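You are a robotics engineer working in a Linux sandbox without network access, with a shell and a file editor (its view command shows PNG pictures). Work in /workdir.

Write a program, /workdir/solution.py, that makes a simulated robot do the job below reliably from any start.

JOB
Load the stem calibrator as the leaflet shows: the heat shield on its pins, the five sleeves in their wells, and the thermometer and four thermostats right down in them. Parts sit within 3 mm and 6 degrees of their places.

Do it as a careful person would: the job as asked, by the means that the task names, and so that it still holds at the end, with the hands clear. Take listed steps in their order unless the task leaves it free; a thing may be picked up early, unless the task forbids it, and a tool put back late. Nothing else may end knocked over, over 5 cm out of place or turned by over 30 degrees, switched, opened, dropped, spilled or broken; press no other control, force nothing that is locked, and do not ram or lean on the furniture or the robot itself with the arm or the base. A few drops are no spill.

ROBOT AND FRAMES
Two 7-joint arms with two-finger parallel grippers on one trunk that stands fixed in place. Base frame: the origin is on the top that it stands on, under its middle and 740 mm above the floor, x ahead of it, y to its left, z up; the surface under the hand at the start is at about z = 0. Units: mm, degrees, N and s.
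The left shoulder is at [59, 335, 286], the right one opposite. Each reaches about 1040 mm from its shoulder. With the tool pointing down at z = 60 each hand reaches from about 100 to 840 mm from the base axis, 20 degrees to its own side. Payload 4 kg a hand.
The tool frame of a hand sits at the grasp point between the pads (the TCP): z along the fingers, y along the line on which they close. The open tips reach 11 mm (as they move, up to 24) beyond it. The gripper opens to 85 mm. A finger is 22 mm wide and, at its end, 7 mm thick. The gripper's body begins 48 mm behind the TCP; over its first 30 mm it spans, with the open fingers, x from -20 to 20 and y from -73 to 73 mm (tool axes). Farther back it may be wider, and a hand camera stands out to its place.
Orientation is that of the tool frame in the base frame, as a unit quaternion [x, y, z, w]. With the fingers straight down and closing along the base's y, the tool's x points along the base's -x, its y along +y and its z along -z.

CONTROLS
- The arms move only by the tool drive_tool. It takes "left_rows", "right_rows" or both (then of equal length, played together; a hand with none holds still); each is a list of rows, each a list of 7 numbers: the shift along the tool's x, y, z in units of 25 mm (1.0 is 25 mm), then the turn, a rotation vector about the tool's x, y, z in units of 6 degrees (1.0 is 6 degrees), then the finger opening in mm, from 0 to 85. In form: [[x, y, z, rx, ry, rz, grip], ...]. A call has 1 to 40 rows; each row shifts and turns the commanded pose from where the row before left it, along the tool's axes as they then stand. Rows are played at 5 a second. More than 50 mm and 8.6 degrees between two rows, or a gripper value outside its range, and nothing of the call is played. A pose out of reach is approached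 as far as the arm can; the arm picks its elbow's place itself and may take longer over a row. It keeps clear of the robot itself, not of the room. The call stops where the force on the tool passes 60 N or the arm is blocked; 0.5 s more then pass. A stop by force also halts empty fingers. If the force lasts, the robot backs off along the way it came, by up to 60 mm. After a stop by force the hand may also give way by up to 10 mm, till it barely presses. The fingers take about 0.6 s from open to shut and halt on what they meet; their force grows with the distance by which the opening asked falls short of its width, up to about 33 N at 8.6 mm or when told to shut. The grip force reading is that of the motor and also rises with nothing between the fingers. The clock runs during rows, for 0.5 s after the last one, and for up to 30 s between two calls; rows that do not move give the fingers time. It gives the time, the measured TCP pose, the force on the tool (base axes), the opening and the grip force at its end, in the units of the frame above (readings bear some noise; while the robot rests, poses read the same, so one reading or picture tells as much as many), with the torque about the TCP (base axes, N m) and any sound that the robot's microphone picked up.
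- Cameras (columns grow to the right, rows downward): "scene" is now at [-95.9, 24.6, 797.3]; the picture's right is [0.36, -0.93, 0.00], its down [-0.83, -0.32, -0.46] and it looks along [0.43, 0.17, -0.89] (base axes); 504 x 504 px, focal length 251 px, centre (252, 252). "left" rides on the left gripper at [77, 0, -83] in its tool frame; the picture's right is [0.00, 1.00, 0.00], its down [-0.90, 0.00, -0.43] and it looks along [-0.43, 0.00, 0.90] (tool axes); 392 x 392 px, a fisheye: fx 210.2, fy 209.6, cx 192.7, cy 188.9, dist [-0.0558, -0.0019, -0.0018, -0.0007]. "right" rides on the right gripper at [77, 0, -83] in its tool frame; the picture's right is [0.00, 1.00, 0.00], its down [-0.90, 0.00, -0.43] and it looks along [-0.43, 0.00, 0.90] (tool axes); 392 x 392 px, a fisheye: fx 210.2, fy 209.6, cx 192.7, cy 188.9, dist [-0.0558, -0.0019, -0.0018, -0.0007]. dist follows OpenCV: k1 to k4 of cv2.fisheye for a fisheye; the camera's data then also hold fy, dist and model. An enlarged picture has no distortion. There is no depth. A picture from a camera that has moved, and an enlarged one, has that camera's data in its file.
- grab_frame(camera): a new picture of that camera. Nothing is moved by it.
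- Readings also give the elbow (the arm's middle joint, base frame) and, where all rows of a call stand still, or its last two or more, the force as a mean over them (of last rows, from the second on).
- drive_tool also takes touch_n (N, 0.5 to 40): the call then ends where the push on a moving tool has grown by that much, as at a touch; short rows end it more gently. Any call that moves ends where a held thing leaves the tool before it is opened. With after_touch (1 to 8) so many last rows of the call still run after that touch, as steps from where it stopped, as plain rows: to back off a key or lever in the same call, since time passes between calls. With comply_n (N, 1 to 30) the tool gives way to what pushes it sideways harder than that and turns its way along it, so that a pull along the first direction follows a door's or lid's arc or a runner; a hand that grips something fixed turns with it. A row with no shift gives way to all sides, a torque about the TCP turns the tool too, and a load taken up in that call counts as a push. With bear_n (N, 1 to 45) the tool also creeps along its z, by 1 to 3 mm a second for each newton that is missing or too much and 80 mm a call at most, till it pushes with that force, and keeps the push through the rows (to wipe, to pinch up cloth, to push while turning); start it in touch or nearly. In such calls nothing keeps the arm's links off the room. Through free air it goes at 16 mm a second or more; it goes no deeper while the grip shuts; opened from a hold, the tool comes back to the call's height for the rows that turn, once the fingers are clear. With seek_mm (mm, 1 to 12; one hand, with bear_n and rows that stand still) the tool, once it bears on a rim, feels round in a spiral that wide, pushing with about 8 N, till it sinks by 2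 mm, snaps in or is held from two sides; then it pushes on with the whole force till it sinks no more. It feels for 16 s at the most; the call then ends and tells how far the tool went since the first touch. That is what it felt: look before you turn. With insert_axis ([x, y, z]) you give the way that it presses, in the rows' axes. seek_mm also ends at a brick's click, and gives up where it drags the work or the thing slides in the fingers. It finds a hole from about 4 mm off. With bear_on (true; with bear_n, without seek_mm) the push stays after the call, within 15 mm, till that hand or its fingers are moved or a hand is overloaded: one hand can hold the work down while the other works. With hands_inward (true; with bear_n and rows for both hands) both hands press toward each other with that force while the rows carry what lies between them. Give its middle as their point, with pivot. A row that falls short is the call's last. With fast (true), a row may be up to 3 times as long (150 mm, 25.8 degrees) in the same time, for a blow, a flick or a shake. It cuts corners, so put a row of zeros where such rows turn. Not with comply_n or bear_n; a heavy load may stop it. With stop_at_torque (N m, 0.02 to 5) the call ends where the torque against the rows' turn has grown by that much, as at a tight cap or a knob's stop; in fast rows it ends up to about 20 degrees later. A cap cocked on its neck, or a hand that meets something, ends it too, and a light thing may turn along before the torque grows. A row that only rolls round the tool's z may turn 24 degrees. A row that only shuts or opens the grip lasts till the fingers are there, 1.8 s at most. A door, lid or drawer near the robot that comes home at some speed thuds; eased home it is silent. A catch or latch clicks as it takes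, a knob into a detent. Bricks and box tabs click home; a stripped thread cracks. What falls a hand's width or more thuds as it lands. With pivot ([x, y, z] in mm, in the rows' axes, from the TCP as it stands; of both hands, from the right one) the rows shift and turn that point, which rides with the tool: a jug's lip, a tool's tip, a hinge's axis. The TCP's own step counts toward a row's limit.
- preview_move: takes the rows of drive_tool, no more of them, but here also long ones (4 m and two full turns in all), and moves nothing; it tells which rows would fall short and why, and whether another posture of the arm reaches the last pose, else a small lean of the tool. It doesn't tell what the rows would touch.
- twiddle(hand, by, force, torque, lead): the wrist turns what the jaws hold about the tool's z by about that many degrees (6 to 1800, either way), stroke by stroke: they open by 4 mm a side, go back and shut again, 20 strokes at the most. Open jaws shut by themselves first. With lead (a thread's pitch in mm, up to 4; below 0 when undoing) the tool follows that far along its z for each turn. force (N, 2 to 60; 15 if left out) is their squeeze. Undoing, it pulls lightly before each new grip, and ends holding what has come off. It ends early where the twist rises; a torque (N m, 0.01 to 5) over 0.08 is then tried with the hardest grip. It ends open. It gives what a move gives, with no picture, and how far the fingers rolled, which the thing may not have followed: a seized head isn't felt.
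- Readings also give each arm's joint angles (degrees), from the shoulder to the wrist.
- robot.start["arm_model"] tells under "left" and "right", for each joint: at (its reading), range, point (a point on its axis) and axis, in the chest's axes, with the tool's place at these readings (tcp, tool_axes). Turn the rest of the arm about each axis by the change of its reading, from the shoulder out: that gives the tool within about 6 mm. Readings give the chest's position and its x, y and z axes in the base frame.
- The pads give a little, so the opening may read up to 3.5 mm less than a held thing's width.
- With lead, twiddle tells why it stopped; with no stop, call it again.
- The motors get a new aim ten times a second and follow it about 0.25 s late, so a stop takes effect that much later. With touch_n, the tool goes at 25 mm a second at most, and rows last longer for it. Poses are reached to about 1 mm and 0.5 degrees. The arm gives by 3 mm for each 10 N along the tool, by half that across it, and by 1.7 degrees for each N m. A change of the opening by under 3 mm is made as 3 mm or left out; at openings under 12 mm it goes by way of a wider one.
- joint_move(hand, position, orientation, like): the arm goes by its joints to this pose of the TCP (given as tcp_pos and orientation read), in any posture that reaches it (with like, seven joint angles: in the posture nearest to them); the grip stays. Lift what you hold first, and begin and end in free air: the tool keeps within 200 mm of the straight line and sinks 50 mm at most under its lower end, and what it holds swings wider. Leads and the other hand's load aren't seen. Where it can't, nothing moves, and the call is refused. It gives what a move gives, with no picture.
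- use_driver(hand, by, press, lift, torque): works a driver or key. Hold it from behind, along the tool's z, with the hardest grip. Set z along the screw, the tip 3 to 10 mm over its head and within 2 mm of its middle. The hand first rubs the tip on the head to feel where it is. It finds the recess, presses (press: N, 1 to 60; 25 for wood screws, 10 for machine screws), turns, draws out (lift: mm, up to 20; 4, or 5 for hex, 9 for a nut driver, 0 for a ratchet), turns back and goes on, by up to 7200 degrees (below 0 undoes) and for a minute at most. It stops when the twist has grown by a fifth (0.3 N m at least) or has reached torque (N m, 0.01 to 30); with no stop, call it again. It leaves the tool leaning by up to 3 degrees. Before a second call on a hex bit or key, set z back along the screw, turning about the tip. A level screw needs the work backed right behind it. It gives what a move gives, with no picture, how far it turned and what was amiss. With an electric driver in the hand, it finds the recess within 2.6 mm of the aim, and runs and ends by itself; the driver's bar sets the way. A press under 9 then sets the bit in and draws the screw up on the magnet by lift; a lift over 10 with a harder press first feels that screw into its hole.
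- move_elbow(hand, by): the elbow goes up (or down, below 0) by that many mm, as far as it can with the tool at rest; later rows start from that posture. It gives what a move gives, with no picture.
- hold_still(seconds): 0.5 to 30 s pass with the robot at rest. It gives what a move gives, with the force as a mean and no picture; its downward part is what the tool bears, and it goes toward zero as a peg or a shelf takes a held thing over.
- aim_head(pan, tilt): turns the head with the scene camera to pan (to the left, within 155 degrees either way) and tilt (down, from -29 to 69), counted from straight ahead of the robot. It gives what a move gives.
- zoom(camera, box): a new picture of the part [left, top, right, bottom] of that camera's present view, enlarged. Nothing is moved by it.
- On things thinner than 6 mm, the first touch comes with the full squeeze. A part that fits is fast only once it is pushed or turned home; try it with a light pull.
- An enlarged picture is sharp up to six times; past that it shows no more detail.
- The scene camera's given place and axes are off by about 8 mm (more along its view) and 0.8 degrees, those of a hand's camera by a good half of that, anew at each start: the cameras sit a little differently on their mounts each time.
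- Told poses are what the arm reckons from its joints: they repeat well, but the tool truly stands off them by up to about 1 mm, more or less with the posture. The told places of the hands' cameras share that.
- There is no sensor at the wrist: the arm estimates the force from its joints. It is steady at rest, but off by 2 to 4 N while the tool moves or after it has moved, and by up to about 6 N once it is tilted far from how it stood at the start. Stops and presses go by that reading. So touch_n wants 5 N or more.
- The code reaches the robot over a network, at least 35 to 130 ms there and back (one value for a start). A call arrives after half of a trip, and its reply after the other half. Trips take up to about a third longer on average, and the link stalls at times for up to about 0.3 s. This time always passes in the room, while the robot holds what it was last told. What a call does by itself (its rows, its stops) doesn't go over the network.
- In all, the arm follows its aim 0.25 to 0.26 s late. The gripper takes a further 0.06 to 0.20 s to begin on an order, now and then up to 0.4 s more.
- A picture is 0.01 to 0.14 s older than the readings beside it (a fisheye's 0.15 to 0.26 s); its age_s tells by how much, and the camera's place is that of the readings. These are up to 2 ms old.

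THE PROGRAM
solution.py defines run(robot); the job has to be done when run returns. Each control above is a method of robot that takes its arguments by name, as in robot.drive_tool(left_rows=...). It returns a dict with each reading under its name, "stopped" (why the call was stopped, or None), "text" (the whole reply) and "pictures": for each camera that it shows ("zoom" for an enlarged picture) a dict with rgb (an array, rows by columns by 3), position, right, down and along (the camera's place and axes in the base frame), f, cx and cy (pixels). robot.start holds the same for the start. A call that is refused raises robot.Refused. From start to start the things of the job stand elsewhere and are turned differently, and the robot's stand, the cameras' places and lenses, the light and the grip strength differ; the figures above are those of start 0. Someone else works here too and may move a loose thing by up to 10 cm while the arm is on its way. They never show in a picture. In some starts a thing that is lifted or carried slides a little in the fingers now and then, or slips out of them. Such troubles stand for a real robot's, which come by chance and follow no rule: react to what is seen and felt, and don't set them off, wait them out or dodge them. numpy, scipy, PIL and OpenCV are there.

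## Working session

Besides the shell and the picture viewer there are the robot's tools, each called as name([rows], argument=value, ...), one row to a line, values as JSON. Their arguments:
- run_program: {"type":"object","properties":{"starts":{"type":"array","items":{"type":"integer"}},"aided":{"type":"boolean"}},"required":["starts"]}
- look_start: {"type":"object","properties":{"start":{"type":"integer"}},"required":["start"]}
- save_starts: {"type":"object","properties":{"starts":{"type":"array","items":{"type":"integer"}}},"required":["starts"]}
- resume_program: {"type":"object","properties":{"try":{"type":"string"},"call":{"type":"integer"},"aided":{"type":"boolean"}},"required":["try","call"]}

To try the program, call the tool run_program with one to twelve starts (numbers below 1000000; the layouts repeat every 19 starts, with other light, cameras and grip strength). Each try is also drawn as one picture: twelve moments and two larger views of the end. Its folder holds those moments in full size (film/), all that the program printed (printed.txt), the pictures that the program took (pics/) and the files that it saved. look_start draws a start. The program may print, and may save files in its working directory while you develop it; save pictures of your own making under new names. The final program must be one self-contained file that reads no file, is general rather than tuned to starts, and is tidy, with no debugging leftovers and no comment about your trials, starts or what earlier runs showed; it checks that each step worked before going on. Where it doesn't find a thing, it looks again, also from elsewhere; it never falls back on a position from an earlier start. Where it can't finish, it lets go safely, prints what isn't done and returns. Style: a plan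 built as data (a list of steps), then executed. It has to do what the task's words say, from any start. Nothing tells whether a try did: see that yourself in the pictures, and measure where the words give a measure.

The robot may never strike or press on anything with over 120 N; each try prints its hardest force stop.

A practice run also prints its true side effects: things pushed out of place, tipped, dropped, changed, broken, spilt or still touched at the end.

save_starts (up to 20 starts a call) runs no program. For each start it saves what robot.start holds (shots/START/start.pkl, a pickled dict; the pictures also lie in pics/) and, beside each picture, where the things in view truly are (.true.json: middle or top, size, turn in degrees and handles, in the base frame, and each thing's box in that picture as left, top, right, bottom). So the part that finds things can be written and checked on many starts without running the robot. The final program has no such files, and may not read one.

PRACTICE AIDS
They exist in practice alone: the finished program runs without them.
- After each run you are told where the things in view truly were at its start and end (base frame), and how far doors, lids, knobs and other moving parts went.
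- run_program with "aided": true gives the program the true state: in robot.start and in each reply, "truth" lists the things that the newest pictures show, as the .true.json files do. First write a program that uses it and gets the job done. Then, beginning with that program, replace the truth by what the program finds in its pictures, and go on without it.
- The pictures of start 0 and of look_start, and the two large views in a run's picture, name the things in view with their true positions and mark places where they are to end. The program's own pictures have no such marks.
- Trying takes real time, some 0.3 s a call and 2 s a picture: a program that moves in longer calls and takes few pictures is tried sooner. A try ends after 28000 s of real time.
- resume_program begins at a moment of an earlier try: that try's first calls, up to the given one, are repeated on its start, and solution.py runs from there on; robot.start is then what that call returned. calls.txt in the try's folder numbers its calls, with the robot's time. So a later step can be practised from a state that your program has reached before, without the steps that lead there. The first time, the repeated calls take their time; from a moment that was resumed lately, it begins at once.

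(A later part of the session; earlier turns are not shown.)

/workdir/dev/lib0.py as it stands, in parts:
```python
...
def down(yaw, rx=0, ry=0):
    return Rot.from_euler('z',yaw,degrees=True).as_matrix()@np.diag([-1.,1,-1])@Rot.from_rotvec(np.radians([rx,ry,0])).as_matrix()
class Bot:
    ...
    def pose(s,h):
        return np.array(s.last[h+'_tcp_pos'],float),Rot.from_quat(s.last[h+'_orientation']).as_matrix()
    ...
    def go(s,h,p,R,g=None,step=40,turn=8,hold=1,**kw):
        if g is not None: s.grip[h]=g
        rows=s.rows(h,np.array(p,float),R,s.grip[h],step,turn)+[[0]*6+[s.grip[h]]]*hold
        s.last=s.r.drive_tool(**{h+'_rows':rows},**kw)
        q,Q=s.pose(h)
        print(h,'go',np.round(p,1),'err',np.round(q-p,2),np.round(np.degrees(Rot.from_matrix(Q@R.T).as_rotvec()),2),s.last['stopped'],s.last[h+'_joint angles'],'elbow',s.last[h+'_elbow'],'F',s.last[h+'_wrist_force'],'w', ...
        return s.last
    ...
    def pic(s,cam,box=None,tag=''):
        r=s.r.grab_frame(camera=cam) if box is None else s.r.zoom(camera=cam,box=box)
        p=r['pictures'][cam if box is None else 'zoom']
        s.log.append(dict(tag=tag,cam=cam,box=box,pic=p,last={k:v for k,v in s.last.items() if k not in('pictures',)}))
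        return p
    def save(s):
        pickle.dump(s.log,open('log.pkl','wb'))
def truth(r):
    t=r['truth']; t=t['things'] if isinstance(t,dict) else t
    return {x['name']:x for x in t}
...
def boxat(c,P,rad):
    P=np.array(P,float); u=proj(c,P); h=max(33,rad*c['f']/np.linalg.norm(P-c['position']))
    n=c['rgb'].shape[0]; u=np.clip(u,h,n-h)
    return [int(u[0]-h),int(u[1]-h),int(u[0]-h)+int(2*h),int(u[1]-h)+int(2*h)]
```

View /workdir/tmp/a.png

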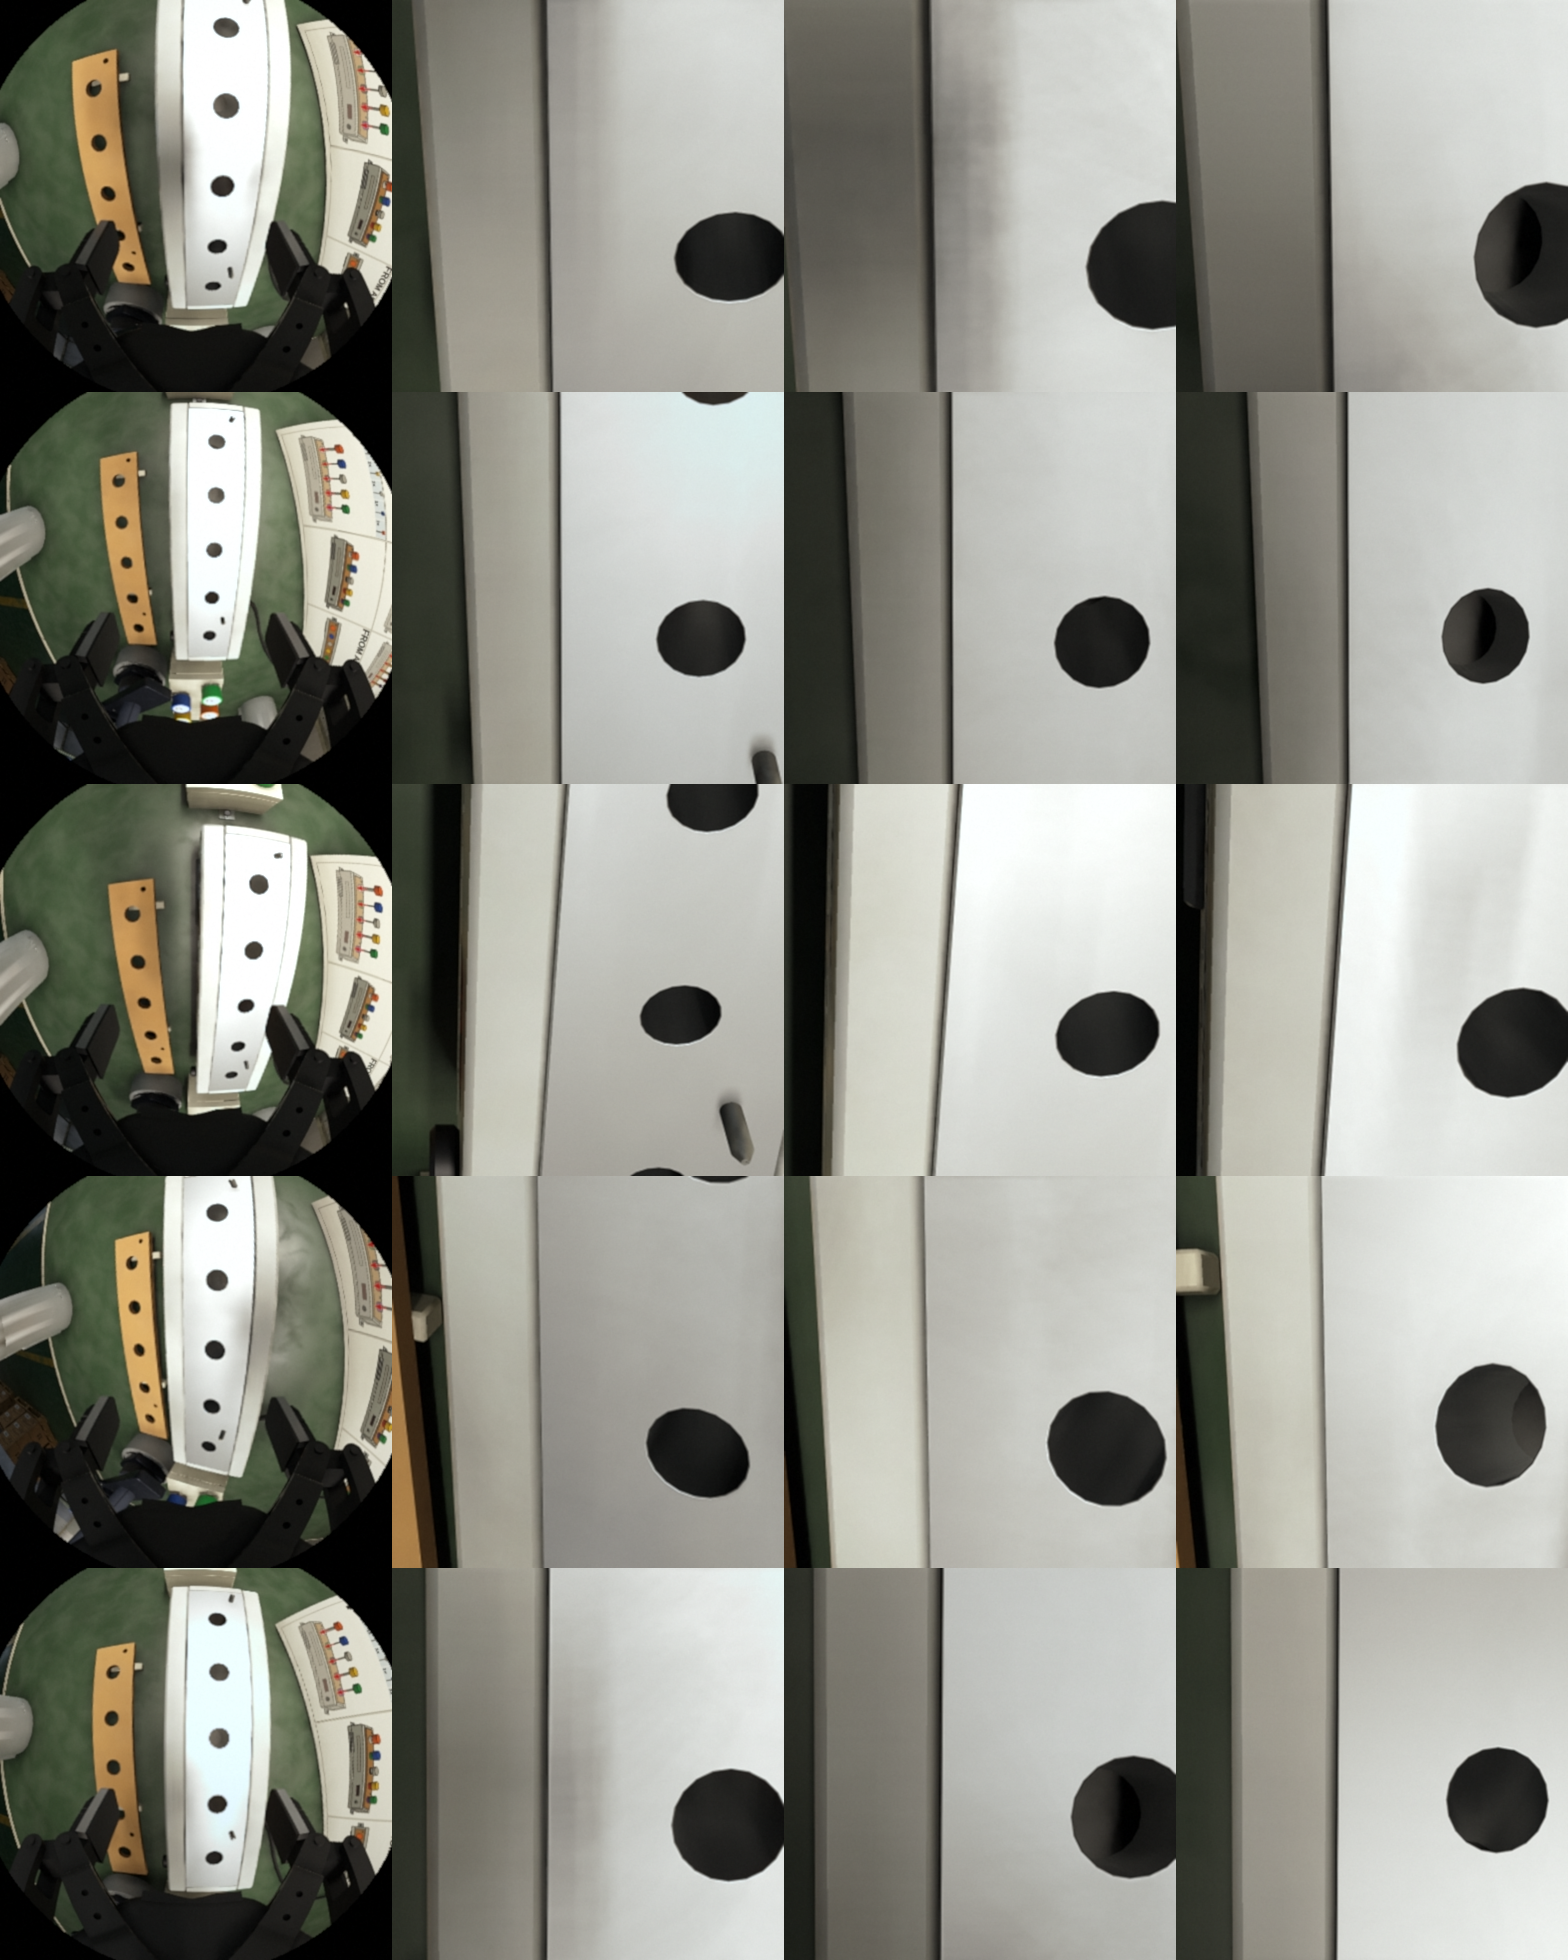

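```bash
cd /workdir; cat > dev/ba1.py <<'E'
import sys; sys.path.insert(0,'dev')
from lib0 import *
import cv2
from scipy.optimize import least_squares
from scipy.ndimage import map_coordinates
L=pickle.load(open(sys.argv[1],'rb'))
obs=[]
def rays(c,uv):
    d=np.c_[(uv[:,0]-c['cx'])/c['f'],(uv[:,1]-c['cy'])/c['f'],np.ones(len(uv))]; return d
view=-1
for e in L:
    c=e['pic']
    if e['box'] is None: view+=1; continue
    g=cv2.cvtColor(c['rgb'],cv2.COLOR_RGB2GRAY).astype(np.float32)
    m=(g<0.5*np.percentile(g,70)).astype(np.uint8)
    cs,_=cv2.findContours(m,cv2.RETR_EXTERNAL,cv2.CHAIN_APPROX_NONE)
    for k in cs:
        k=k[:,0].astype(float)
        if len(k)<150 or k.min()<4 or k.max()>387: continue
        (x,y),(a,b),t=cv2.fitEllipse(k.astype(np.float32))
        if abs(cv2.contourArea(k.astype(np.float32))/(np.pi*a*b/4)-1)>0.03 or min(a,b)<45: continue
        k=k[::4]; n=k-[x,y]; n/=np.linalg.norm(n,axis=1)[:,None]
        s=np.linspace(-5,5,41); P=k[:,None]+n[:,None]*s[None,:,None]
        pr=map_coordinates(g,[P[...,1],P[...,0]],order=1); d=np.maximum(np.gradient(pr,axis=1),0)**2
        uv=k+n*((d*s).sum(1)/d.sum(1))[:,None]+0.5
        obs.append((view,c,rays(c,uv)))
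print(len(obs))
def cam(c,x):
    R=np.array([c['right'],c['down'],c['along']]).T
    return c['position']+R@x[:3],R@Rot.from_rotvec(np.radians(x[3:6])).as_matrix()
def hit(c,d,x,z):
    p,R=cam(c,x); D=d@R.T; return (p+D*((z-p[2])/D[:,2])[:,None])[:,:2]
ks=[]
for v,c,d in obs:
    h=hit(c,d,np.zeros(6),66).mean(0); ks.append(int(round(((h-[263,106])@[.7071,.7071])/56))); 
def res(x,sel,raw=False):
    out=[]
    for (v,c,d),k in zip(obs,ks):
        if v not in sel: continue
        w=x[6:8]+k*x[10]*np.array([np.cos(x[9]),np.sin(x[9])])
        h=hit(c,d,x,x[8])-w
        if raw:
            A=np.c_[2*h,np.ones(len(h))]; s=np.linalg.lstsq(A,(h**2).sum(1),rcond=None)[0]
            print(v,k,np.round(s[:2],2),round(np.sqrt(s[2]+s[:2]@s[:2]),3))
        out.append(np.linalg.norm(h,axis=1)-x[11])
    return np.concatenate(out+[x[:3]/40,x[3:6]/4])
for sel in (range(11),[0,1,2,3,4,5,6],[0,1,2,5,6],[7,8,9,10]):
    r=least_squares(res,[0,0,0,0,0,0,263,106,66,np.pi/4,56,8],args=(sel,))
    x=r.x;print(sel,np.round(x,3),np.degrees(x[9]),np.sqrt(np.mean(r.fun**2)))
    if len(sel)>6: res(x,range(11),True)
E
python3 dev/ba1.py runs/006_start1/log.pkl
cat > dev/e3.py <<'E'
def run(robot):
    b=Bot(robot)
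    b.go('right',[300,-300,400],down(0))
    b.go('left',[400,300,250],down(-70))
    b.go('left',[260,110,200],down(-135))
    rng=np.random.default_rng(0); out=[]
    def row(rows,**kw):
        r=robot.drive_tool(left_rows=[[float(x) for x in q] for q in rows],**kw)
        c=r['pictures'].get('left') if r.get('pictures') else None
        out.append((rows,r['left_tcp_pos'],r['left_orientation'],r['left_joint angles'])); print(np.round(np.array(rows)[:,:6].sum(0)*[25,25,25,6,6,6],2),r['left_tcp_pos'],r['left_orientation'],r['left_joint angles'],list(r['pictures']))
    for ax in range(3):
        for i in range(16):
            q=[0]*6+[85]; q[ax]=0.3/25; row([q])
    for ax in (3,4,5):
        for i in range(12):
            q=[0]*6+[85]; q[ax]=0.15/6; row([q])
    for i in range(40):
        q=[*(rng.uniform(-6,6,3)/25),0,0,0,85]; row([q])
    pickle.dump(out,open('out.pkl','wb'))
E
cat dev/lib0.py dev/e3.py > solution.py
```

```text
Traceback (most recent call last):
  File "/workdir/dev/ba1.py", line 21, in <module>
    if abs(cv2.contourArea(k.astype(np.float32))/(np.pi*a*b/4)-1)>0.03 or min(a,b)<45: continue
           ~~~~~~~~~~~~~~~~~~~~~~~~~~~~~~~~~~~~~^^~~~~~~~~~~~~
ZeroDivisionError: float division by zero
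```

run_program(starts=[1])

```text
start 1: the program ran to its end; ended at 100 s after 127 calls; force stops 0; side effects: none; picture: runs/007_start1/film.png
truly, at the start (base frame, mm): heat shield middle [158.0, 147.0, 14.0], turned -133.0 degrees; green well sleeve middle [426.0, 244.0, 41.0], turned -135.0 degrees; white well sleeve middle [506.0, 323.0, 41.0], turned -135.0 degrees; red well sleeve middle [466.0, 284.0, 41.0], turned -135.0 degrees; black well sleeve middle [452.0, 337.0, 41.0], turned -135.0 degrees; purple well sleeve middle [412.0, 298.0, 41.0], turned -135.0 degrees; reference thermometer middle [30.0, -152.0, 53.0], turned -135.0 degrees; orange stem thermostat middle [70.0, -112.0, 57.0], turned -135.0 degrees; yellow stem thermostat middle [16.0, -98.0, 57.0], turned -135.0 degrees; blue stem thermostat middle [56.0, -59.0, 57.0], turned -135.0 degrees; green stem thermostat middle [110.0, -73.0, 57.0], turned -135.0 degrees; calibrator leaflet middle [423.0, -88.0, 133.0], turned -118.0 degrees
truly, at the end (base frame, mm): heat shield middle [158.0, 147.0, 14.0], turned -133.0 degrees; green well sleeve middle [426.0, 244.0, 41.0], turned -135.0 degrees; white well sleeve middle [506.0, 323.0, 41.0], turned -135.0 degrees; red well sleeve middle [466.0, 284.0, 41.0], turned -135.0 degrees; black well sleeve middle [452.0, 337.0, 41.0], turned -135.0 degrees; purple well sleeve middle [412.0, 298.0, 41.0], turned -135.0 degrees; reference thermometer middle [30.0, -152.0, 53.0], turned -135.0 degrees; orange stem thermostat middle [70.0, -112.0, 57.0], turned -135.0 degrees; yellow stem thermostat middle [16.0, -98.0, 57.0], turned -135.0 degrees; blue stem thermostat middle [56.0, -59.0, 57.0], turned -135.0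 degrees; green stem thermostat middle [110.0, -73.0, 57.0], turned -135.0 degrees; calibrator leaflet middle [423.0, -88.0, 133.0], turned -118.0 degrees
.6] [0.93, 0.367, 0.006, -0.021] [41.2, 8.6, -6.5, 117.3, 2.9, 56.1, -92.4] []
[-3.61  5.31 -1.62  0.    0.    0.  ] [273.5, 105.5, 209.5] [0.93, 0.366, 0.005, -0.022] [41.8, 9.1, -6.7, 116.4, 3.0, 56.6, -93.1] []
[-4.73  1.55  5.13  0.    0.    0.  ] [271.4, 101.4, 204.5] [0.93, 0.367, 0.006, -0.021] [42.4, 9.8, -7.0, 116.8, 3.2, 55.6, -94.1] []
[-0.72  5.46 -0.    0.    0.    0.  ] [274.3, 96.2, 204.5] [0.93, 0.367, 0.006, -0.021] [42.6, 10.5, -7.0, 115.9, 3.2, 55.8, -94.4] []
[-0.9   1.44  5.94  0.    0.    0.  ] [274.6, 95.4, 198.6] [0.93, 0.366, 0.006, -0.022] [42.7, 11.2, -7.0, 116.3, 3.4, 54.8, -94.6] []
[ 5.39 -0.48  3.09  0.    0.    0.  ] [277.8, 99.2, 195.0] [0.93, 0.367, 0.006, -0.021] [42.0, 11.4, -6.7, 116.9, 3.4, 53.9, -93.7] []
[-0.03  0.35  3.43  0.    0.    0.  ] [279.3, 99.6, 192.1] [0.93, 0.367, 0.006, -0.021] [42.0, 11.8, -6.7, 117.1, 3.5, 53.3, -93.7] []
[-1.02  2.81  2.53  0.    0.    0.  ] [279.7, 96.8, 189.4] [0.93, 0.367, 0.006, -0.021] [42.2, 12.3, -6.7, 117.0, 3.6, 52.9, -94.0] []
[ 5.18 -4.62  2.75  0.    0.    0.  ] [280.9, 103.1, 186.5] [0.93, 0.367, 0.006, -0.021] [41.5, 12.1, -6.5, 118.0, 3.5, 52.1, -93.0] []
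[ 5.13  5.62 -5.82  0.    0.    0.  ] [288.1, 102.6, 193.0] [0.93, 0.367, 0.006, -0.021] [40.8, 12.1, -6.2, 116.4, 3.4, 53.6, -92.1] []
[4.36 5.77 5.49 0.   0.   0.  ] [295.2, 102.2, 187.3] [0.93, 0.367, 0.006, -0.021] [40.4, 13.3, -5.9, 116.1, 3.6, 52.8, -91.4] []
[-4.21  5.67  4.68  0.    0.    0.  ] [295.8, 94.6, 181.9] [0.93, 0.367, 0.006, -0.021] [41.2, 14.5, -6.1, 115.7, 3.8, 52.0, -92.5] []
[ 3.87 -0.24 -3.21  0.    0.    0.  ] [299.1, 97.3, 185.9] [0.93, 0.367, 0.006, -0.021] [40.6, 14.1, -5.9, 115.3, 3.7, 52.7, -91.6] []
[ 3.62  5.08 -2.81  0.    0.    0.  ] [305.3, 96.5, 187.6] [0.93, 0.367, 0.005, -0.022] [40.1, 14.5, -5.7, 114.2, 3.7, 53.4, -90.9] []
[ 0.47 -0.69  5.17  0.    0.    0.  ] [305.0, 97.4, 182.7] [0.93, 0.367, 0.006, -0.021] [40.1, 14.9, -5.6, 114.9, 3.8, 52.3, -91.0] []
[-5.51  2.78  1.37  0.    0.    0.  ] [303.0, 91.3, 181.0] [0.93, 0.367, 0.006, -0.021] [40.9, 15.4, -5.9, 114.6, 3.9, 52.2, -92.1] []
[-5.66  2.63 -5.81  0.    0.    0.  ] [300.4, 85.3, 186.9] [0.93, 0.366, 0.006, -0.021] [41.7, 15.1, -6.1, 113.6, 3.8, 53.4, -92.9] []
[3.1  0.15 5.15 0.   0.   0.  ] [302.8, 88.2, 181.8] [0.93, 0.367, 0.005, -0.022] [41.2, 15.6, -5.9, 114.1, 3.9, 52.5, -92.4] []
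[-5.21  4.1  -5.2   0.    0.    0.  ] [301.8, 80.7, 186.7] [0.93, 0.367, 0.006, -0.021] [42.1, 15.7, -6.2, 112.9, 3.9, 53.6, -93.4] []
```

```bash
cd /workdir; sed -i 's/if abs(cv2.contourArea(k.astype(np.float32))\/(np.pi\*a\*b\/4)-1)>0.03 or min(a,b)<45/if min(a,b)<45 or abs(cv2.contourArea(k.astype(np.float32))\/(np.pi*a*b\/4)-1)>0.03/' dev/ba1.py; python3 dev/ba1.py runs/006_start1/log.pkl; cut -c1-140 runs/007_start1/printed.txt | sed -n '3,87p' | awk '{$NF="";print}' | sed 's/0\. //g'
```

```text
21
range(0, 11) [ 1.43400e+00  3.27100e+00  5.88500e+00 -1.89000e-01 -4.71000e-01
 -1.79000e-01  2.62363e+02  9.25890e+01  7.25040e+01  7.82000e-01
  5.62100e+01  8.50800e+00] 44.79171318962722 0.17119136376470911
1 -1 [-0.07 -0.3 ] 8.486
1 0 [ 0.01 -0.1 ] 8.508
1 1 [-0.08 -0.07] 8.533
2 -1 [0.03 0.19] 8.372
2 0 [-0.04 -0.15] 8.461
3 -1 [-0.05  0.06] 8.468
3 0 [-0.09  0.05] 8.507
3 1 [-0.07  0.03] 8.538
4 1 [-0.24 -0.14] 8.528
5 -1 [-0.22 -0.08] 8.478
5 0 [-0.11 -0.18] 8.497
5 1 [-0.02 -0.22] 8.509
6 -1 [-0.01 -0.12] 8.54
6 1 [0.07 0.03] 8.498
7 -1 [-0.16  0.39] 8.559
7 1 [0.04 0.3 ] 8.501
9 -1 [ 0.33 -0.25] 8.5
9 1 [0.15 0.04] 8.56
10 -1 [0.16 0.14] 8.485
10 0 [0.18 0.25] 8.506
10 1 [0.18 0.11] 8.552
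[0, 1, 2, 3, 4, 5, 6] [ 2.01000e+00  2.89900e+00  5.66300e+00 -2.68000e-01 -6.51000e-01
 -1.02000e-01  2.62291e+02  9.25240e+01  7.23420e+01  7.80000e-01
  5.63450e+01  8.51400e+00] 44.66389263279912 0.10299675774971014
1 -1 [ 0.   -0.18] 8.502
1 0 [ 0.08 -0.01] 8.519
1 1 [-0.05 -0.03] 8.539
2 -1 [0.01 0.16] 8.393
2 0 [-0.04 -0.15] 8.475
3 -1 [0.06 0.14] 8.498
3 0 [0.06 0.15] 8.526
3 1 [0.05 0.09] 8.546
4 1 [-0.09 -0.08] 8.535
5 -1 [-0.14 -0.03] 8.507
5 0 [-0.02 -0.06] 8.515
5 1 [ 0.02 -0.11] 8.516
6 -1 [ 0.   -0.05] 8.571
6 1 [0.01 0.14] 8.509
7 -1 [-0.23  0.47] 8.583
7 1 [-0.05  0.34] 8.52
9 -1 [ 0.5  -0.25] 8.502
9 1 [ 0.21 -0.07] 8.58
10 -1 [0.27 0.23] 8.503
10 0 [0.3  0.33] 8.518
10 1 [0.27 0.14] 8.559
[0, 1, 2, 5, 6] [ 1.88200e+00  3.03600e+00  3.47800e+00 -5.25000e-01 -6.72000e-01
 -7.10000e-02  2.62056e+02  9.25120e+01  7.47290e+01  7.80000e-01
  5.64210e+01  8.51800e+00] 44.6647254740885 0.0749709753443348
[7, 8, 9, 10] [-8.08000e-01  7.11000e-01  1.33610e+01 -4.30000e-02  4.98000e-01
 -1.99200e+00  2.63231e+02  9.31320e+01  6.53490e+01  8.18000e-01
  5.59540e+01  8.48200e+00] 46.85389114843002 0.10580539207891111
left go [260 110 200] err [-0.3 -0.1 ] [ 0.08 0.41 -0.23] None [41.3, 7.2, -6.6, 120.9, 0.7, 52.2, -93.0] elbow [103.0, 300.0, 703.0] 
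[0.3 ] [260.0, 110.2, 200.4] [0.924, 0.382, -0.003, -0.002] [41.2, 7.2, -6.5, 120.9, 0.6, 52.2, -93.0] 
[0.3 ] [261.0, 110.7, 200.4] [0.924, 0.382, -0.003, -0.002] [41.1, 7.2, -6.5, 120.8, 0.6, 52.3, -92.8] 
[0.3 ] [260.9, 110.6, 200.3] [0.924, 0.382, -0.003, -0.002] [41.1, 7.2, -6.5, 120.8, 0.6, 52.3, -92.8] 
[0.3 ] [261.0, 111.7, 200.6] [0.924, 0.382, -0.003, -0.002] [41.0, 7.1, -6.4, 121.0, 0.6, 52.2, -92.7] 
[0.3 ] [261.0, 111.7, 200.7] [0.924, 0.382, -0.003, -0.002] [41.0, 7.1, -6.4, 121.0, 0.6, 52.2, -92.7] 
[0.3 ] [262.0, 112.0, 200.3] [0.924, 0.382, -0.003, -0.002] [40.9, 7.2, -6.4, 120.9, 0.6, 52.2, -92.5] 
[0.3 ] [261.9, 112.0, 200.3] [0.924, 0.382, -0.003, -0.002] [40.9, 7.2, -6.4, 120.9, 0.6, 52.2, -92.5] 
[0.3 ] [261.9, 112.0, 200.3] [0.924, 0.382, -0.003, -0.002] [40.9, 7.2, -6.4, 120.9, 0.6, 52.2, -92.5] 
[0.3 ] [261.9, 112.0, 200.3] [0.924, 0.382, -0.003, -0.002] [40.9, 7.2, -6.4, 120.9, 0.6, 52.2, -92.5] 
[0.3 ] [262.7, 113.2, 200.3] [0.924, 0.382, -0.003, -0.002] [40.7, 7.1, -6.3, 121.0, 0.6, 52.2, -92.2] 
[0.3 ] [262.7, 113.2, 200.4] [0.924, 0.382, -0.003, -0.002] [40.7, 7.1, -6.3, 120.9, 0.6, 52.2, -92.3] 
[0.3 ] [262.6, 113.2, 200.3] [0.924, 0.382, -0.003, -0.002] [40.7, 7.1, -6.3, 120.9, 0.6, 52.2, -92.3] 
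[0.3 ] [262.7, 113.2, 200.4] [0.924, 0.382, -0.003, -0.002] [40.7, 7.1, -6.3, 120.9, 0.6, 52.2, -92.3] 
[0.3 ] [263.4, 113.1, 200.2] [0.924, 0.382, -0.003, -0.002] [40.6, 7.2, -6.2, 120.9, 0.6, 52.2, -92.1] 
[0.3 ] [263.3, 113.1, 200.2] [0.924, 0.382, -0.003, -0.002] [40.6, 7.2, -6.2, 120.9, 0.6, 52.2, -92.1] 
[0.3 ] [263.5, 114.0, 200.3] [0.924, 0.382, -0.003, -0.002] [40.5, 7.1, -6.2, 121.0, 0.6, 52.2, -92.0] 
[0.3 ] [263.5, 113.9, 200.3] [0.924, 0.382, -0.003, -0.002] [40.6, 7.1, -6.2, 121.0, 0.6, 52.2, -92.0] 
[0.3 ] [264.6, 113.2, 200.0] [0.924, 0.382, -0.003, -0.002] [40.5, 7.3, -6.2, 120.8, 0.6, 52.2, -91.9] 
[0.3 ] [264.6, 113.2, 200.1] [0.924, 0.382, -0.003, -0.002] [40.5, 7.3, -6.2, 120.8, 0.6, 52.2, -91.9] 
[0.3 ] [264.6, 113.2, 200.1] [0.924, 0.382, -0.003, -0.002] [40.5, 7.3, -6.2, 120.8, 0.6, 52.2, -91.9] 
[0.3 ] [264.6, 113.2, 200.1] [0.924, 0.382, -0.003, -0.002] [40.5, 7.3, -6.2, 120.8, 0.6, 52.2, -91.9] 
[0.3 ] [264.7, 112.2, 200.2] [0.924, 0.382, -0.003, -0.002] [40.6, 7.4, -6.2, 120.7, 0.6, 52.3, -92.1] 
[0.3 ] [264.7, 112.2, 200.2] [0.924, 0.382, -0.003, -0.002] [40.6, 7.4, -6.2, 120.7, 0.6, 52.3, -92.1] 
[0.3 ] [264.7, 112.2, 200.3] [0.924, 0.382, -0.003, -0.002] [40.6, 7.4, -6.2, 120.7, 0.6, 52.3, -92.1] 
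[0.3 ] [265.9, 112.6, 200.1] [0.924, 0.382, -0.003, -0.002] [40.5, 7.5, -6.1, 120.6, 0.6, 52.3, -91.9] 
[0.3 ] [266.0, 111.5, 200.1] [0.924, 0.382, -0.003, -0.002] [40.6, 7.6, -6.2, 120.5, 0.7, 52.3, -92.0] 
[0.3 ] [266.0, 111.6, 200.1] [0.924, 0.382, -0.003, -0.002] [40.6, 7.6, -6.2, 120.5, 0.6, 52.3, -92.0] 
[0.3 ] [266.0, 111.6, 200.2] [0.924, 0.382, -0.003, -0.002] [40.6, 7.6, -6.2, 120.5, 0.6, 52.3, -92.0] 
[0.3 ] [266.0, 111.6, 200.2] [0.924, 0.382, -0.003, -0.002] [40.6, 7.6, -6.2, 120.5, 0.6, 52.3, -92.0] 
[0.3 ] [266.5, 111.0, 199.9] [0.924, 0.382, -0.003, -0.002] [40.6, 7.7, -6.2, 120.3, 0.7, 52.3, -92.0] 
[0.3 ] [266.4, 111.0, 200.0] [0.924, 0.382, -0.003, -0.002] [40.6, 7.7, -6.2, 120.3, 0.7, 52.3, -92.0] 
[0.3 ] [266.8, 110.2, 200.2] [0.924, 0.382, -0.003, -0.002] [40.7, 7.8, -6.2, 120.2, 0.7, 52.3, -92.1] 
[0.3 ] [266.8, 110.3, 200.1] [0.924, 0.382, -0.003, -0.002] [40.7, 7.8, -6.2, 120.2, 0.7, 52.3, -92.1] 
[0.3 ] [266.8, 110.3, 200.1] [0.924, 0.382, -0.003, -0.002] [40.7, 7.8, -6.2, 120.2, 0.7, 52.3, -92.1] 
[0.3 ] [266.9, 110.1, 199.1] [0.924, 0.382, -0.003, -0.002] [40.7, 7.9, -6.2, 120.3, 0.7, 52.1, -92.2] 
[0.3 ] [266.8, 110.2, 199.2] [0.924, 0.382, -0.003, -0.002] [40.7, 7.9, -6.2, 120.3, 0.7, 52.1, -92.2] 
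[0.3 ] [266.9, 110.2, 199.2] [0.924, 0.382, -0.003, -0.002] [40.7, 7.9, -6.2, 120.3, 0.7, 52.1, -92.2] 
[0.3 ] [266.8, 110.2, 199.2] [0.924, 0.382, -0.003, -0.002] [40.7, 7.9, -6.2, 120.3, 0.7, 52.1, -92.2] 
[0.3 ] [266.7, 110.3, 198.0] [0.924, 0.382, -0.003, -0.002] [40.7, 8.0, -6.2, 120.4, 0.7, 51.9, -92.2] 
[0.3 ] [266.7, 110.3, 198.1] [0.924, 0.382, -0.003, -0.002] [40.7, 8.0, -6.2, 120.4, 0.7, 51.9, -92.2] 
[0.3 ] [266.7, 110.3, 198.1] [0.924, 0.382, -0.003, -0.002] [40.7, 8.0, -6.2, 120.4, 0.7, 51.9, -92.2] 
[0.3 ] [266.7, 110.0, 196.9] [0.924, 0.382, -0.003, -0.002] [40.7, 8.1, -6.2, 120.5, 0.7, 51.7, -92.2] 
[0.3 ] [266.7, 110.0, 196.9] [0.924, 0.382, -0.003, -0.002] [40.7, 8.1, -6.2, 120.6, 0.7, 51.7, -92.2] 
[0.3 ] [266.7, 110.0, 196.9] [0.924, 0.382, -0.003, -0.002] [40.7, 8.1, -6.2, 120.6, 0.7, 51.7, -92.2] 
[0.3 ] [266.7, 110.0, 196.9] [0.924, 0.382, -0.003, -0.002] [40.7, 8.1, -6.2, 120.6, 0.7, 51.7, -92.2] 
[0.3 ] [266.8, 110.2, 195.8] [0.924, 0.382, -0.003, -0.002] [40.7, 8.2, -6.2, 120.7, 0.7, 51.5, -92.2] 
[0.3 ] [266.8, 110.2, 195.9] [0.924, 0.382, -0.003, -0.002] [40.7, 8.2, -6.2, 120.7, 0.7, 51.5, -92.2] 
[0.3 ] [266.8, 110.2, 195.9] [0.924, 0.382, -0.003, -0.002] [40.7, 8.2, -6.2, 120.7, 0.7, 51.5, -92.2] 
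[0.15 ] [266.8, 110.1, 195.9] [0.924, 0.382, -0.003, -0.002] [40.7, 8.2, -6.2, 120.7, 0.7, 51.5, -92.2] 
[0.15 ] [266.8, 110.2, 195.9] [0.924, 0.382, -0.003, -0.002] [40.7, 8.2, -6.2, 120.7, 0.7, 51.5, -92.2] 
[0.15 ] [267.0, 110.2, 195.2] [0.924, 0.382, -0.002, -0.006] [40.9, 8.6, -6.2, 120.4, 1.1, 51.8, -92.7] 
[0.15 ] [267.0, 110.3, 195.3] [0.924, 0.382, -0.002, -0.006] [40.9, 8.6, -6.2, 120.4, 1.1, 51.8, -92.7] 
[0.15 ] [267.0, 110.3, 195.3] [0.924, 0.382, -0.002, -0.006] [40.9, 8.6, -6.2, 120.4, 1.1, 51.8, -92.7] 
[0.15 ] [267.1, 110.3, 195.3] [0.924, 0.382, -0.002, -0.006] [40.9, 8.6, -6.2, 120.4, 1.1, 51.8, -92.7] 
[0.15 ] [267.2, 110.3, 195.2] [0.924, 0.382, -0.006, -0.011] [40.8, 9.1, -6.2, 119.8, 1.0, 52.6, -92.5] 
[0.15 ] [267.2, 110.3, 195.2] [0.924, 0.382, -0.006, -0.011] [40.8, 9.1, -6.2, 119.8, 1.0, 52.5, -92.4] 
[0.15 ] [267.2, 110.2, 195.3] [0.924, 0.382, -0.006, -0.011] [40.8, 9.1, -6.2, 119.8, 1.0, 52.6, -92.5] 
[0.15 ] [267.2, 110.2, 195.2] [0.924, 0.382, -0.006, -0.011] [40.8, 9.1, -6.2, 119.8, 1.0, 52.6, -92.5] 
[0.15 ] [267.0, 110.1, 196.1] [0.924, 0.382, -0.005, -0.015] [41.1, 9.2, -6.2, 119.4, 1.3, 53.2, -92.9] 
[0.15 ] [266.9, 110.5, 195.7] [0.924, 0.382, -0.005, -0.015] [41.0, 9.3, -6.2, 119.4, 1.3, 53.2, -92.9] 
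[0.15 ] [266.9, 110.5, 195.8] [0.924, 0.382, -0.005, -0.015] [41.0, 9.3, -6.2, 119.4, 1.3, 53.2, -92.9] 
[0.15 ] [266.9, 110.5, 195.8] [0.924, 0.382, -0.005, -0.015] [41.0, 9.3, -6.2, 119.4, 1.3, 53.2, -92.9] 
[0.15 ] [266.9, 110.5, 195.8] [0.924, 0.382, -0.005, -0.015] [41.0, 9.3, -6.2, 119.4, 1.3, 53.2, -92.9] 
[0.15 ] [266.9, 110.5, 195.8] [0.924, 0.382, -0.005, -0.015] [41.0, 9.3, -6.2, 119.4, 1.3, 53.2, -92.9] 
[0.15 ] [266.8, 110.2, 195.8] [0.924, 0.382, 0.0, -0.018] [41.7, 9.4, -6.3, 119.3, 2.1, 53.4, -94.2] 
[0.15 ] [266.8, 110.4, 195.7] [0.924, 0.382, 0.0, -0.019] [41.7, 9.4, -6.3, 119.3, 2.1, 53.4, -94.1] 
[0.15 ] [266.8, 110.4, 195.8] [0.924, 0.382, 0.0, -0.018] [41.7, 9.4, -6.3, 119.3, 2.1, 53.4, -94.1] 
[0.15 ] [266.9, 110.4, 195.8] [0.924, 0.382, 0.0, -0.018] [41.7, 9.4, -6.3, 119.3, 2.1, 53.4, -94.2] 
[0.15 ] [266.7, 110.5, 195.6] [0.924, 0.382, 0.004, -0.018] [42.1, 9.2, -6.4, 119.5, 2.7, 53.1, -94.9] 
[0.15 ] [266.8, 110.5, 195.6] [0.924, 0.382, 0.004, -0.018] [42.0, 9.2, -6.3, 119.5, 2.7, 53.1, -94.9] 
[0.15 ] [266.9, 110.3, 195.7] [0.924, 0.382, 0.005, -0.022] [42.3, 9.5, -6.4, 119.2, 3.0, 53.6, -95.4] 
[0.15 ] [267.0, 110.4, 195.6] [0.924, 0.382, 0.005, -0.022] [42.3, 9.5, -6.4, 119.2, 3.0, 53.6, -95.4] 
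[0.15] [267.0, 110.4, 195.7] [0.924, 0.382, 0.005, -0.022] [42.3, 9.5, -6.4, 119.2, 3.0, 53.6, -95.4] 
[0.15] [267.0, 110.4, 195.7] [0.924, 0.382, 0.005, -0.022] [42.3, 9.5, -6.4, 119.2, 3.0, 53.6, -95.4] 
[0.15] [267.0, 110.4, 195.7] [0.926, 0.378, 0.005, -0.022] [42.3, 9.5, -6.4, 119.2, 3.0, 53.6, -94.9] 
[0.15] [267.1, 110.4, 195.7] [0.926, 0.378, 0.005, -0.022] [42.3, 9.5, -6.4, 119.2, 3.0, 53.6, -94.9] 
[0.15] [267.0, 110.4, 195.7] [0.926, 0.378, 0.005, -0.022] [42.3, 9.5, -6.4, 119.2, 3.0, 53.6, -94.9] 
[0.15] [267.0, 110.4, 195.6] [0.927, 0.374, 0.005, -0.022] [42.2, 9.5, -6.5, 119.2, 3.1, 53.5, -94.5] 
[0.15] [267.0, 110.4, 195.6] [0.927, 0.374, 0.005, -0.022] [42.2, 9.5, -6.5, 119.2, 3.1, 53.5, -94.5] 
[0.15] [267.1, 110.4, 195.6] [0.927, 0.374, 0.005, -0.022] [42.2, 9.5, -6.5, 119.2, 3.1, 53.5, -94.5] 
[0.15] [267.1, 110.3, 195.6] [0.929, 0.37, 0.005, -0.022] [42.2, 9.5, -6.6, 119.2, 3.1, 53.5, -94.0] 
[0.15] [267.1, 110.4, 195.6] [0.929, 0.37, 0.005, -0.022] [42.2, 9.5, -6.6, 119.2, 3.1, 53.5, -94.0] 
[0.15] [267.1, 110.4, 195.6] [0.929, 0.37, 0.005, -0.022] [42.2, 9.5, -6.6, 119.2, 3.1, 53.5, -94.0] 
[0.15] [267.1, 110.4, 195.6] [0.929, 0.37, 0.005, -0.022] [42.2, 9.5, -6.6, 119.2, 3.1, 53.5, -94.0] 
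```

```bash
cd /workdir; cat > dev/lib0b.py <<'E'
class Bot2(Bot):
    def __init__(s,robot):
        super().__init__(robot); s.cmd={h:Bot.pose(s,h) for h in('left','right')}
    def rows(s,h,p,R,g,step=40,turn=8):
        p0,R0=s.cmd[h]; rv=Rot.from_matrix(R0.T@R).as_rotvec()
        n=int(max(1,np.ceil(np.linalg.norm(p-p0)/step),np.ceil(np.degrees(np.linalg.norm(rv))/turn)))
        return [[float(x) for x in [*((R0@Rot.from_rotvec(rv*i/n).as_matrix()).T@(p-p0)/n/25),*(np.degrees(rv)/n/6),g]] for i in range(n)]
    def go(s,h,p,R,**kw):
        r=super().go(h,p,R,**kw)
        s.cmd[h]=(np.array(p,float),R) if not r['stopped'] else s.pose(h)
        if r['stopped']: print(r['text'][:400])
        return r
    def jm(s,h,p,R,**kw):
        s.last=s.r.joint_move(hand=h,position=[float(x) for x in p],orientation=[float(x) for x in Rot.from_matrix(R).as_quat()],**kw); s.cmd[h]=s.pose(h); print('jm',s.last[h+'_tcp_pos'],s.last[h+'_joint angles'])
E
cat > dev/e4.py <<'E'
def run(robot):
    b=Bot2(robot)
    T=truth(robot.start)
    b.go('right',[300,-200,450],down(0))
    b.jm('right',[330,70,390],Rot.from_euler('x',70,degrees=True).as_matrix()@down(0))
    b.go('left',[450,330,250],down(-70))
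    R=down(-135)
    def show(tag):
        c=b.pic('left',tag=tag); b.pic('left',[120,130,270,280],tag=tag); b.pic('left',[160,150,226,216],tag=tag)
        b.go('left',[330,250,430],R); b.go('left',[310,150,430],R)
        c=b.pic('right',tag=tag); b.pic('right',boxat(c,[310,150,375],60),tag=tag); b.pic('right',boxat(c,[310,150,345],22),tag=tag); b.pic('right',boxat(c,[310,150,410],25),tag=tag)
        b.go('left',[330,250,430],R)
    for name,zt in (('red well sleeve',90),):
        x,y,_=T[name]['centre']
        b.go('left',[x,y,160],R,g=45); c=b.pic('left'); b.pic('left',boxat(c,[x,y,77],25))
        b.go('left',[x,y,zt],R,touch_n=8); c=b.pic('left')
        b.go('left',[x,y,zt],R,g=10,hold=4)
        b.go('left',[x,y,170],R,step=15)
        show(name)
        b.go('left',[x,y,160],R); b.go('left',[x,y,zt],R,touch_n=8)
        b.go('left',b.cmd['left'][0],R,g=45,hold=3); b.go('left',[x,y,200],R)
    for name,zt in (('green stem thermostat',112),('reference thermometer',108)):
        x,y,_=T[name]['centre']
        b.go('left',[200,30,220],R,g=48)
        b.go('left',[x,y,200],R,g=48); c=b.pic('left'); b.pic('left',boxat(c,[x,y,104],25))
        b.go('left',[x,y,zt],R,touch_n=8); c=b.pic('left')
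        b.go('left',[x,y,zt],R,g=10,hold=4)
        b.go('left',[x,y,220],R,step=15); b.go('left',[200,60,220],R); b.go('left',[330,250,220],R)
        show(name)
        b.go('left',[330,250,220],R); b.go('left',[200,60,220],R)
        b.go('left',[x,y,220],R);b.go('left',[x,y,195],R); b.go('left',[x,y,zt],R,touch_n=8)
        b.go('left',b.cmd['left'][0],R,g=48,hold=3); b.go('left',[x,y,220],R)
    b.save()
E
cat dev/lib0.py dev/lib0b.py dev/e4.py > solution.py
```

```text
(no output)
```

run_program(starts=[1], aided=true)

```text
start 1: the program ran to its end; ended at 104 s after 78 calls; force stops 0; side effects: none; picture: runs/008_start1/film.png
truly, at the start (base frame, mm): heat shield middle [158.0, 147.0, 14.0], turned -133.0 degrees; green well sleeve middle [426.0, 244.0, 41.0], turned -135.0 degrees; white well sleeve middle [506.0, 323.0, 41.0], turned -135.0 degrees; red well sleeve middle [466.0, 284.0, 41.0], turned -135.0 degrees; black well sleeve middle [452.0, 337.0, 41.0], turned -135.0 degrees; purple well sleeve middle [412.0, 298.0, 41.0], turned -135.0 degrees; reference thermometer middle [30.0, -152.0, 53.0], turned -135.0 degrees; orange stem thermostat middle [70.0, -112.0, 57.0], turned -135.0 degrees; yellow stem thermostat middle [16.0, -98.0, 57.0], turned -135.0 degrees; blue stem thermostat middle [56.0, -59.0, 57.0], turned -135.0 degrees; green stem thermostat middle [110.0, -73.0, 57.0], turned -135.0 degrees; calibrator leaflet middle [423.0, -88.0, 133.0], turned -118.0 degrees
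truly, at the end (base frame, mm): heat shield middle [158.0, 147.0, 14.0], turned -133.0 degrees; green well sleeve middle [426.0, 244.0, 41.0], turned -135.0 degrees; white well sleeve middle [506.0, 323.0, 41.0], turned -135.0 degrees; red well sleeve middle [466.0, 284.0, 41.0], turned -135.0 degrees; black well sleeve middle [452.0, 337.0, 41.0], turned -135.0 degrees; purple well sleeve middle [412.0, 298.0, 41.0], turned -135.0 degrees; reference thermometer middle [30.0, -151.0, 53.0], turned -143.0 degrees; orange stem thermostat middle [70.0, -112.0, 57.0], turned -135.0 degrees; yellow stem thermostat middle [16.0, -98.0, 57.0], turned -135.0 degrees; blue stem thermostat middle [56.0, -59.0, 57.0], turned -135.0 degrees; green stem thermostat middle [109.0, -73.0, 57.0], turned -135.0 degrees; calibrator leaflet middle [423.0, -88.0, 133.0], turned -118.0 degrees
[-0.3  0.  -2.4] [ 0.04 -0.11  0.03] None [82.4, 37.8, -17.3, 95.1, 14.0, 49.3, -150.5] elbow [99.0, 76.0, 619.0] F [0.1, 2.2, 0.3] w 32.0 36.7 t 78.9
left go [  30. -152.  220.] err [ 0.1 -0.9 -2.3] [ 0.04 -0.11  0.03] None [80.6, 29.7, -20.2, 85.9, 10.9, 66.4, -147.8] elbow [98.9, 127.1, 652.0] F [-1.1, 2.3, -2.7] w 32.0 37.1 t 81.2
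left go [200  60 220] err [ 0.4 -0.5 -1.8] [ 0.04 -0.11  0.03] None [49.0, 6.7, -14.8, 117.7, 2.2, 55.8, -110.1] elbow [95.0, 298.0, 703.8] F [-1.7, 1.7, -2.5] w 31.6 37.1 t 83.4
left go [330 250 220] err [ 0.2 -0.4 -1.5] [ 0.19 -0.17  0.03] None [21.8, 2.9, 5.6, 121.7, -0.1, 55.4, -61.2] elbow [82.0, 327.0, 706.0] F [-0.7, 1.1, -0.5] w 31.6 36.5 t 85.3
left go [330 250 430] err [-0.9 -0.6 -1.7] [ 0.09 -0.21  0.03] None [21.6, -4.6, 4.5, 88.6, 0.5, 95.8, -62.1] elbow [30.8, 347.1, 705.0] F [-0.2, 2.0, -2.1] w 31.6 36.4 t 87.4
left go [310 150 430] err [-0.7 -1.4 -2. ] [ 0.04 -0.11  0.03] None [29.5, -0.5, -6.3, 84.9, 0.1, 95.5, -80.8] elbow [58.9, 337.1, 706.7] F [0.0, 2.1, -1.8] w 31.6 36.5 t 88.7
left go [330 250 430] err [-0.9 -0.5 -1.1] [ 0.19 -0.17  0.03] None [20.4, -4.5, 3.4, 88.5, 0.4, 95.9, -62.0] elbow [30.9, 345.9, 705.0] F [0.2, 1.1, -2.1] w 31.6 36.5 t 90.3
left go [330 250 220] err [-0.7 -0.1 -2.2] [ 0.09 -0.21  0.03] None [18.8, 2.9, 2.5, 121.8, 0.0, 55.2, -61.4] elbow [82.1, 327.9, 706.1] F [-0.7, 1.5, -0.6] w 31.6 37.1 t 92.2
left go [200  60 220] err [-0.5 -1.3 -2.2] [ 0.04 -0.11  0.03] None [45.2, 7.0, -19.3, 117.6, 2.9, 55.8, -111.0] elbow [99.0, 299.0, 704.1] F [0.2, 2.2, -2.0] w 31.6 36.9 t 94.2
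left go [  30. -152.  220.] err [-0.3 -0.5 -2.3] [0.   0.   0.03] None [80.0, 29.8, -21.2, 85.9, 11.4, 66.4, -148.3] elbow [102.0, 127.0, 651.9] F [0.2, 2.5, -1.2] w 31.6 36.9 t 96.3
left go [  30. -152.  195.] err [ 0.1 -0.1 -2.6] [ 0.04 -0.11  0.03] None [80.3, 31.3, -20.6, 88.5, 12.0, 62.4, -148.8] elbow [101.9, 117.1, 647.1] F [-0.7, 1.5, -1.1] w 31.6 36.4 t 97.2
left go [  30. -152.  108.] err [ 0.  -0.2 -2.2] [ 0.04 -0.11  0.03] None [82.1, 37.9, -17.7, 95.0, 14.3, 49.4, -150.8] elbow [101.0, 76.2, 619.0] F [0.1, 1.7, 0.0] w 31.6 36.8 t 101.5
left go [  30. -152.  108.] err [ 0.  -0.2 -2.3] [ 0.04 -0.11  0.03] None [82.2, 37.9, -17.7, 95.0, 14.3, 49.3, -150.8] elbow [101.0, 76.2, 619.0] F [0.2, 1.9, 0.5] w 48.3 0.0 t 103.0
left go [  30. -152.  220.] err [-0.1 -0.7 -2.1] [-0.11 -0.04  0.03] None [80.3, 29.7, -20.8, 85.9, 11.1, 66.3, -148.1] elbow [100.8, 127.0, 651.8] F [-0.3, 1.7, -1.9] w 48.3 0.1 t 104.3
```

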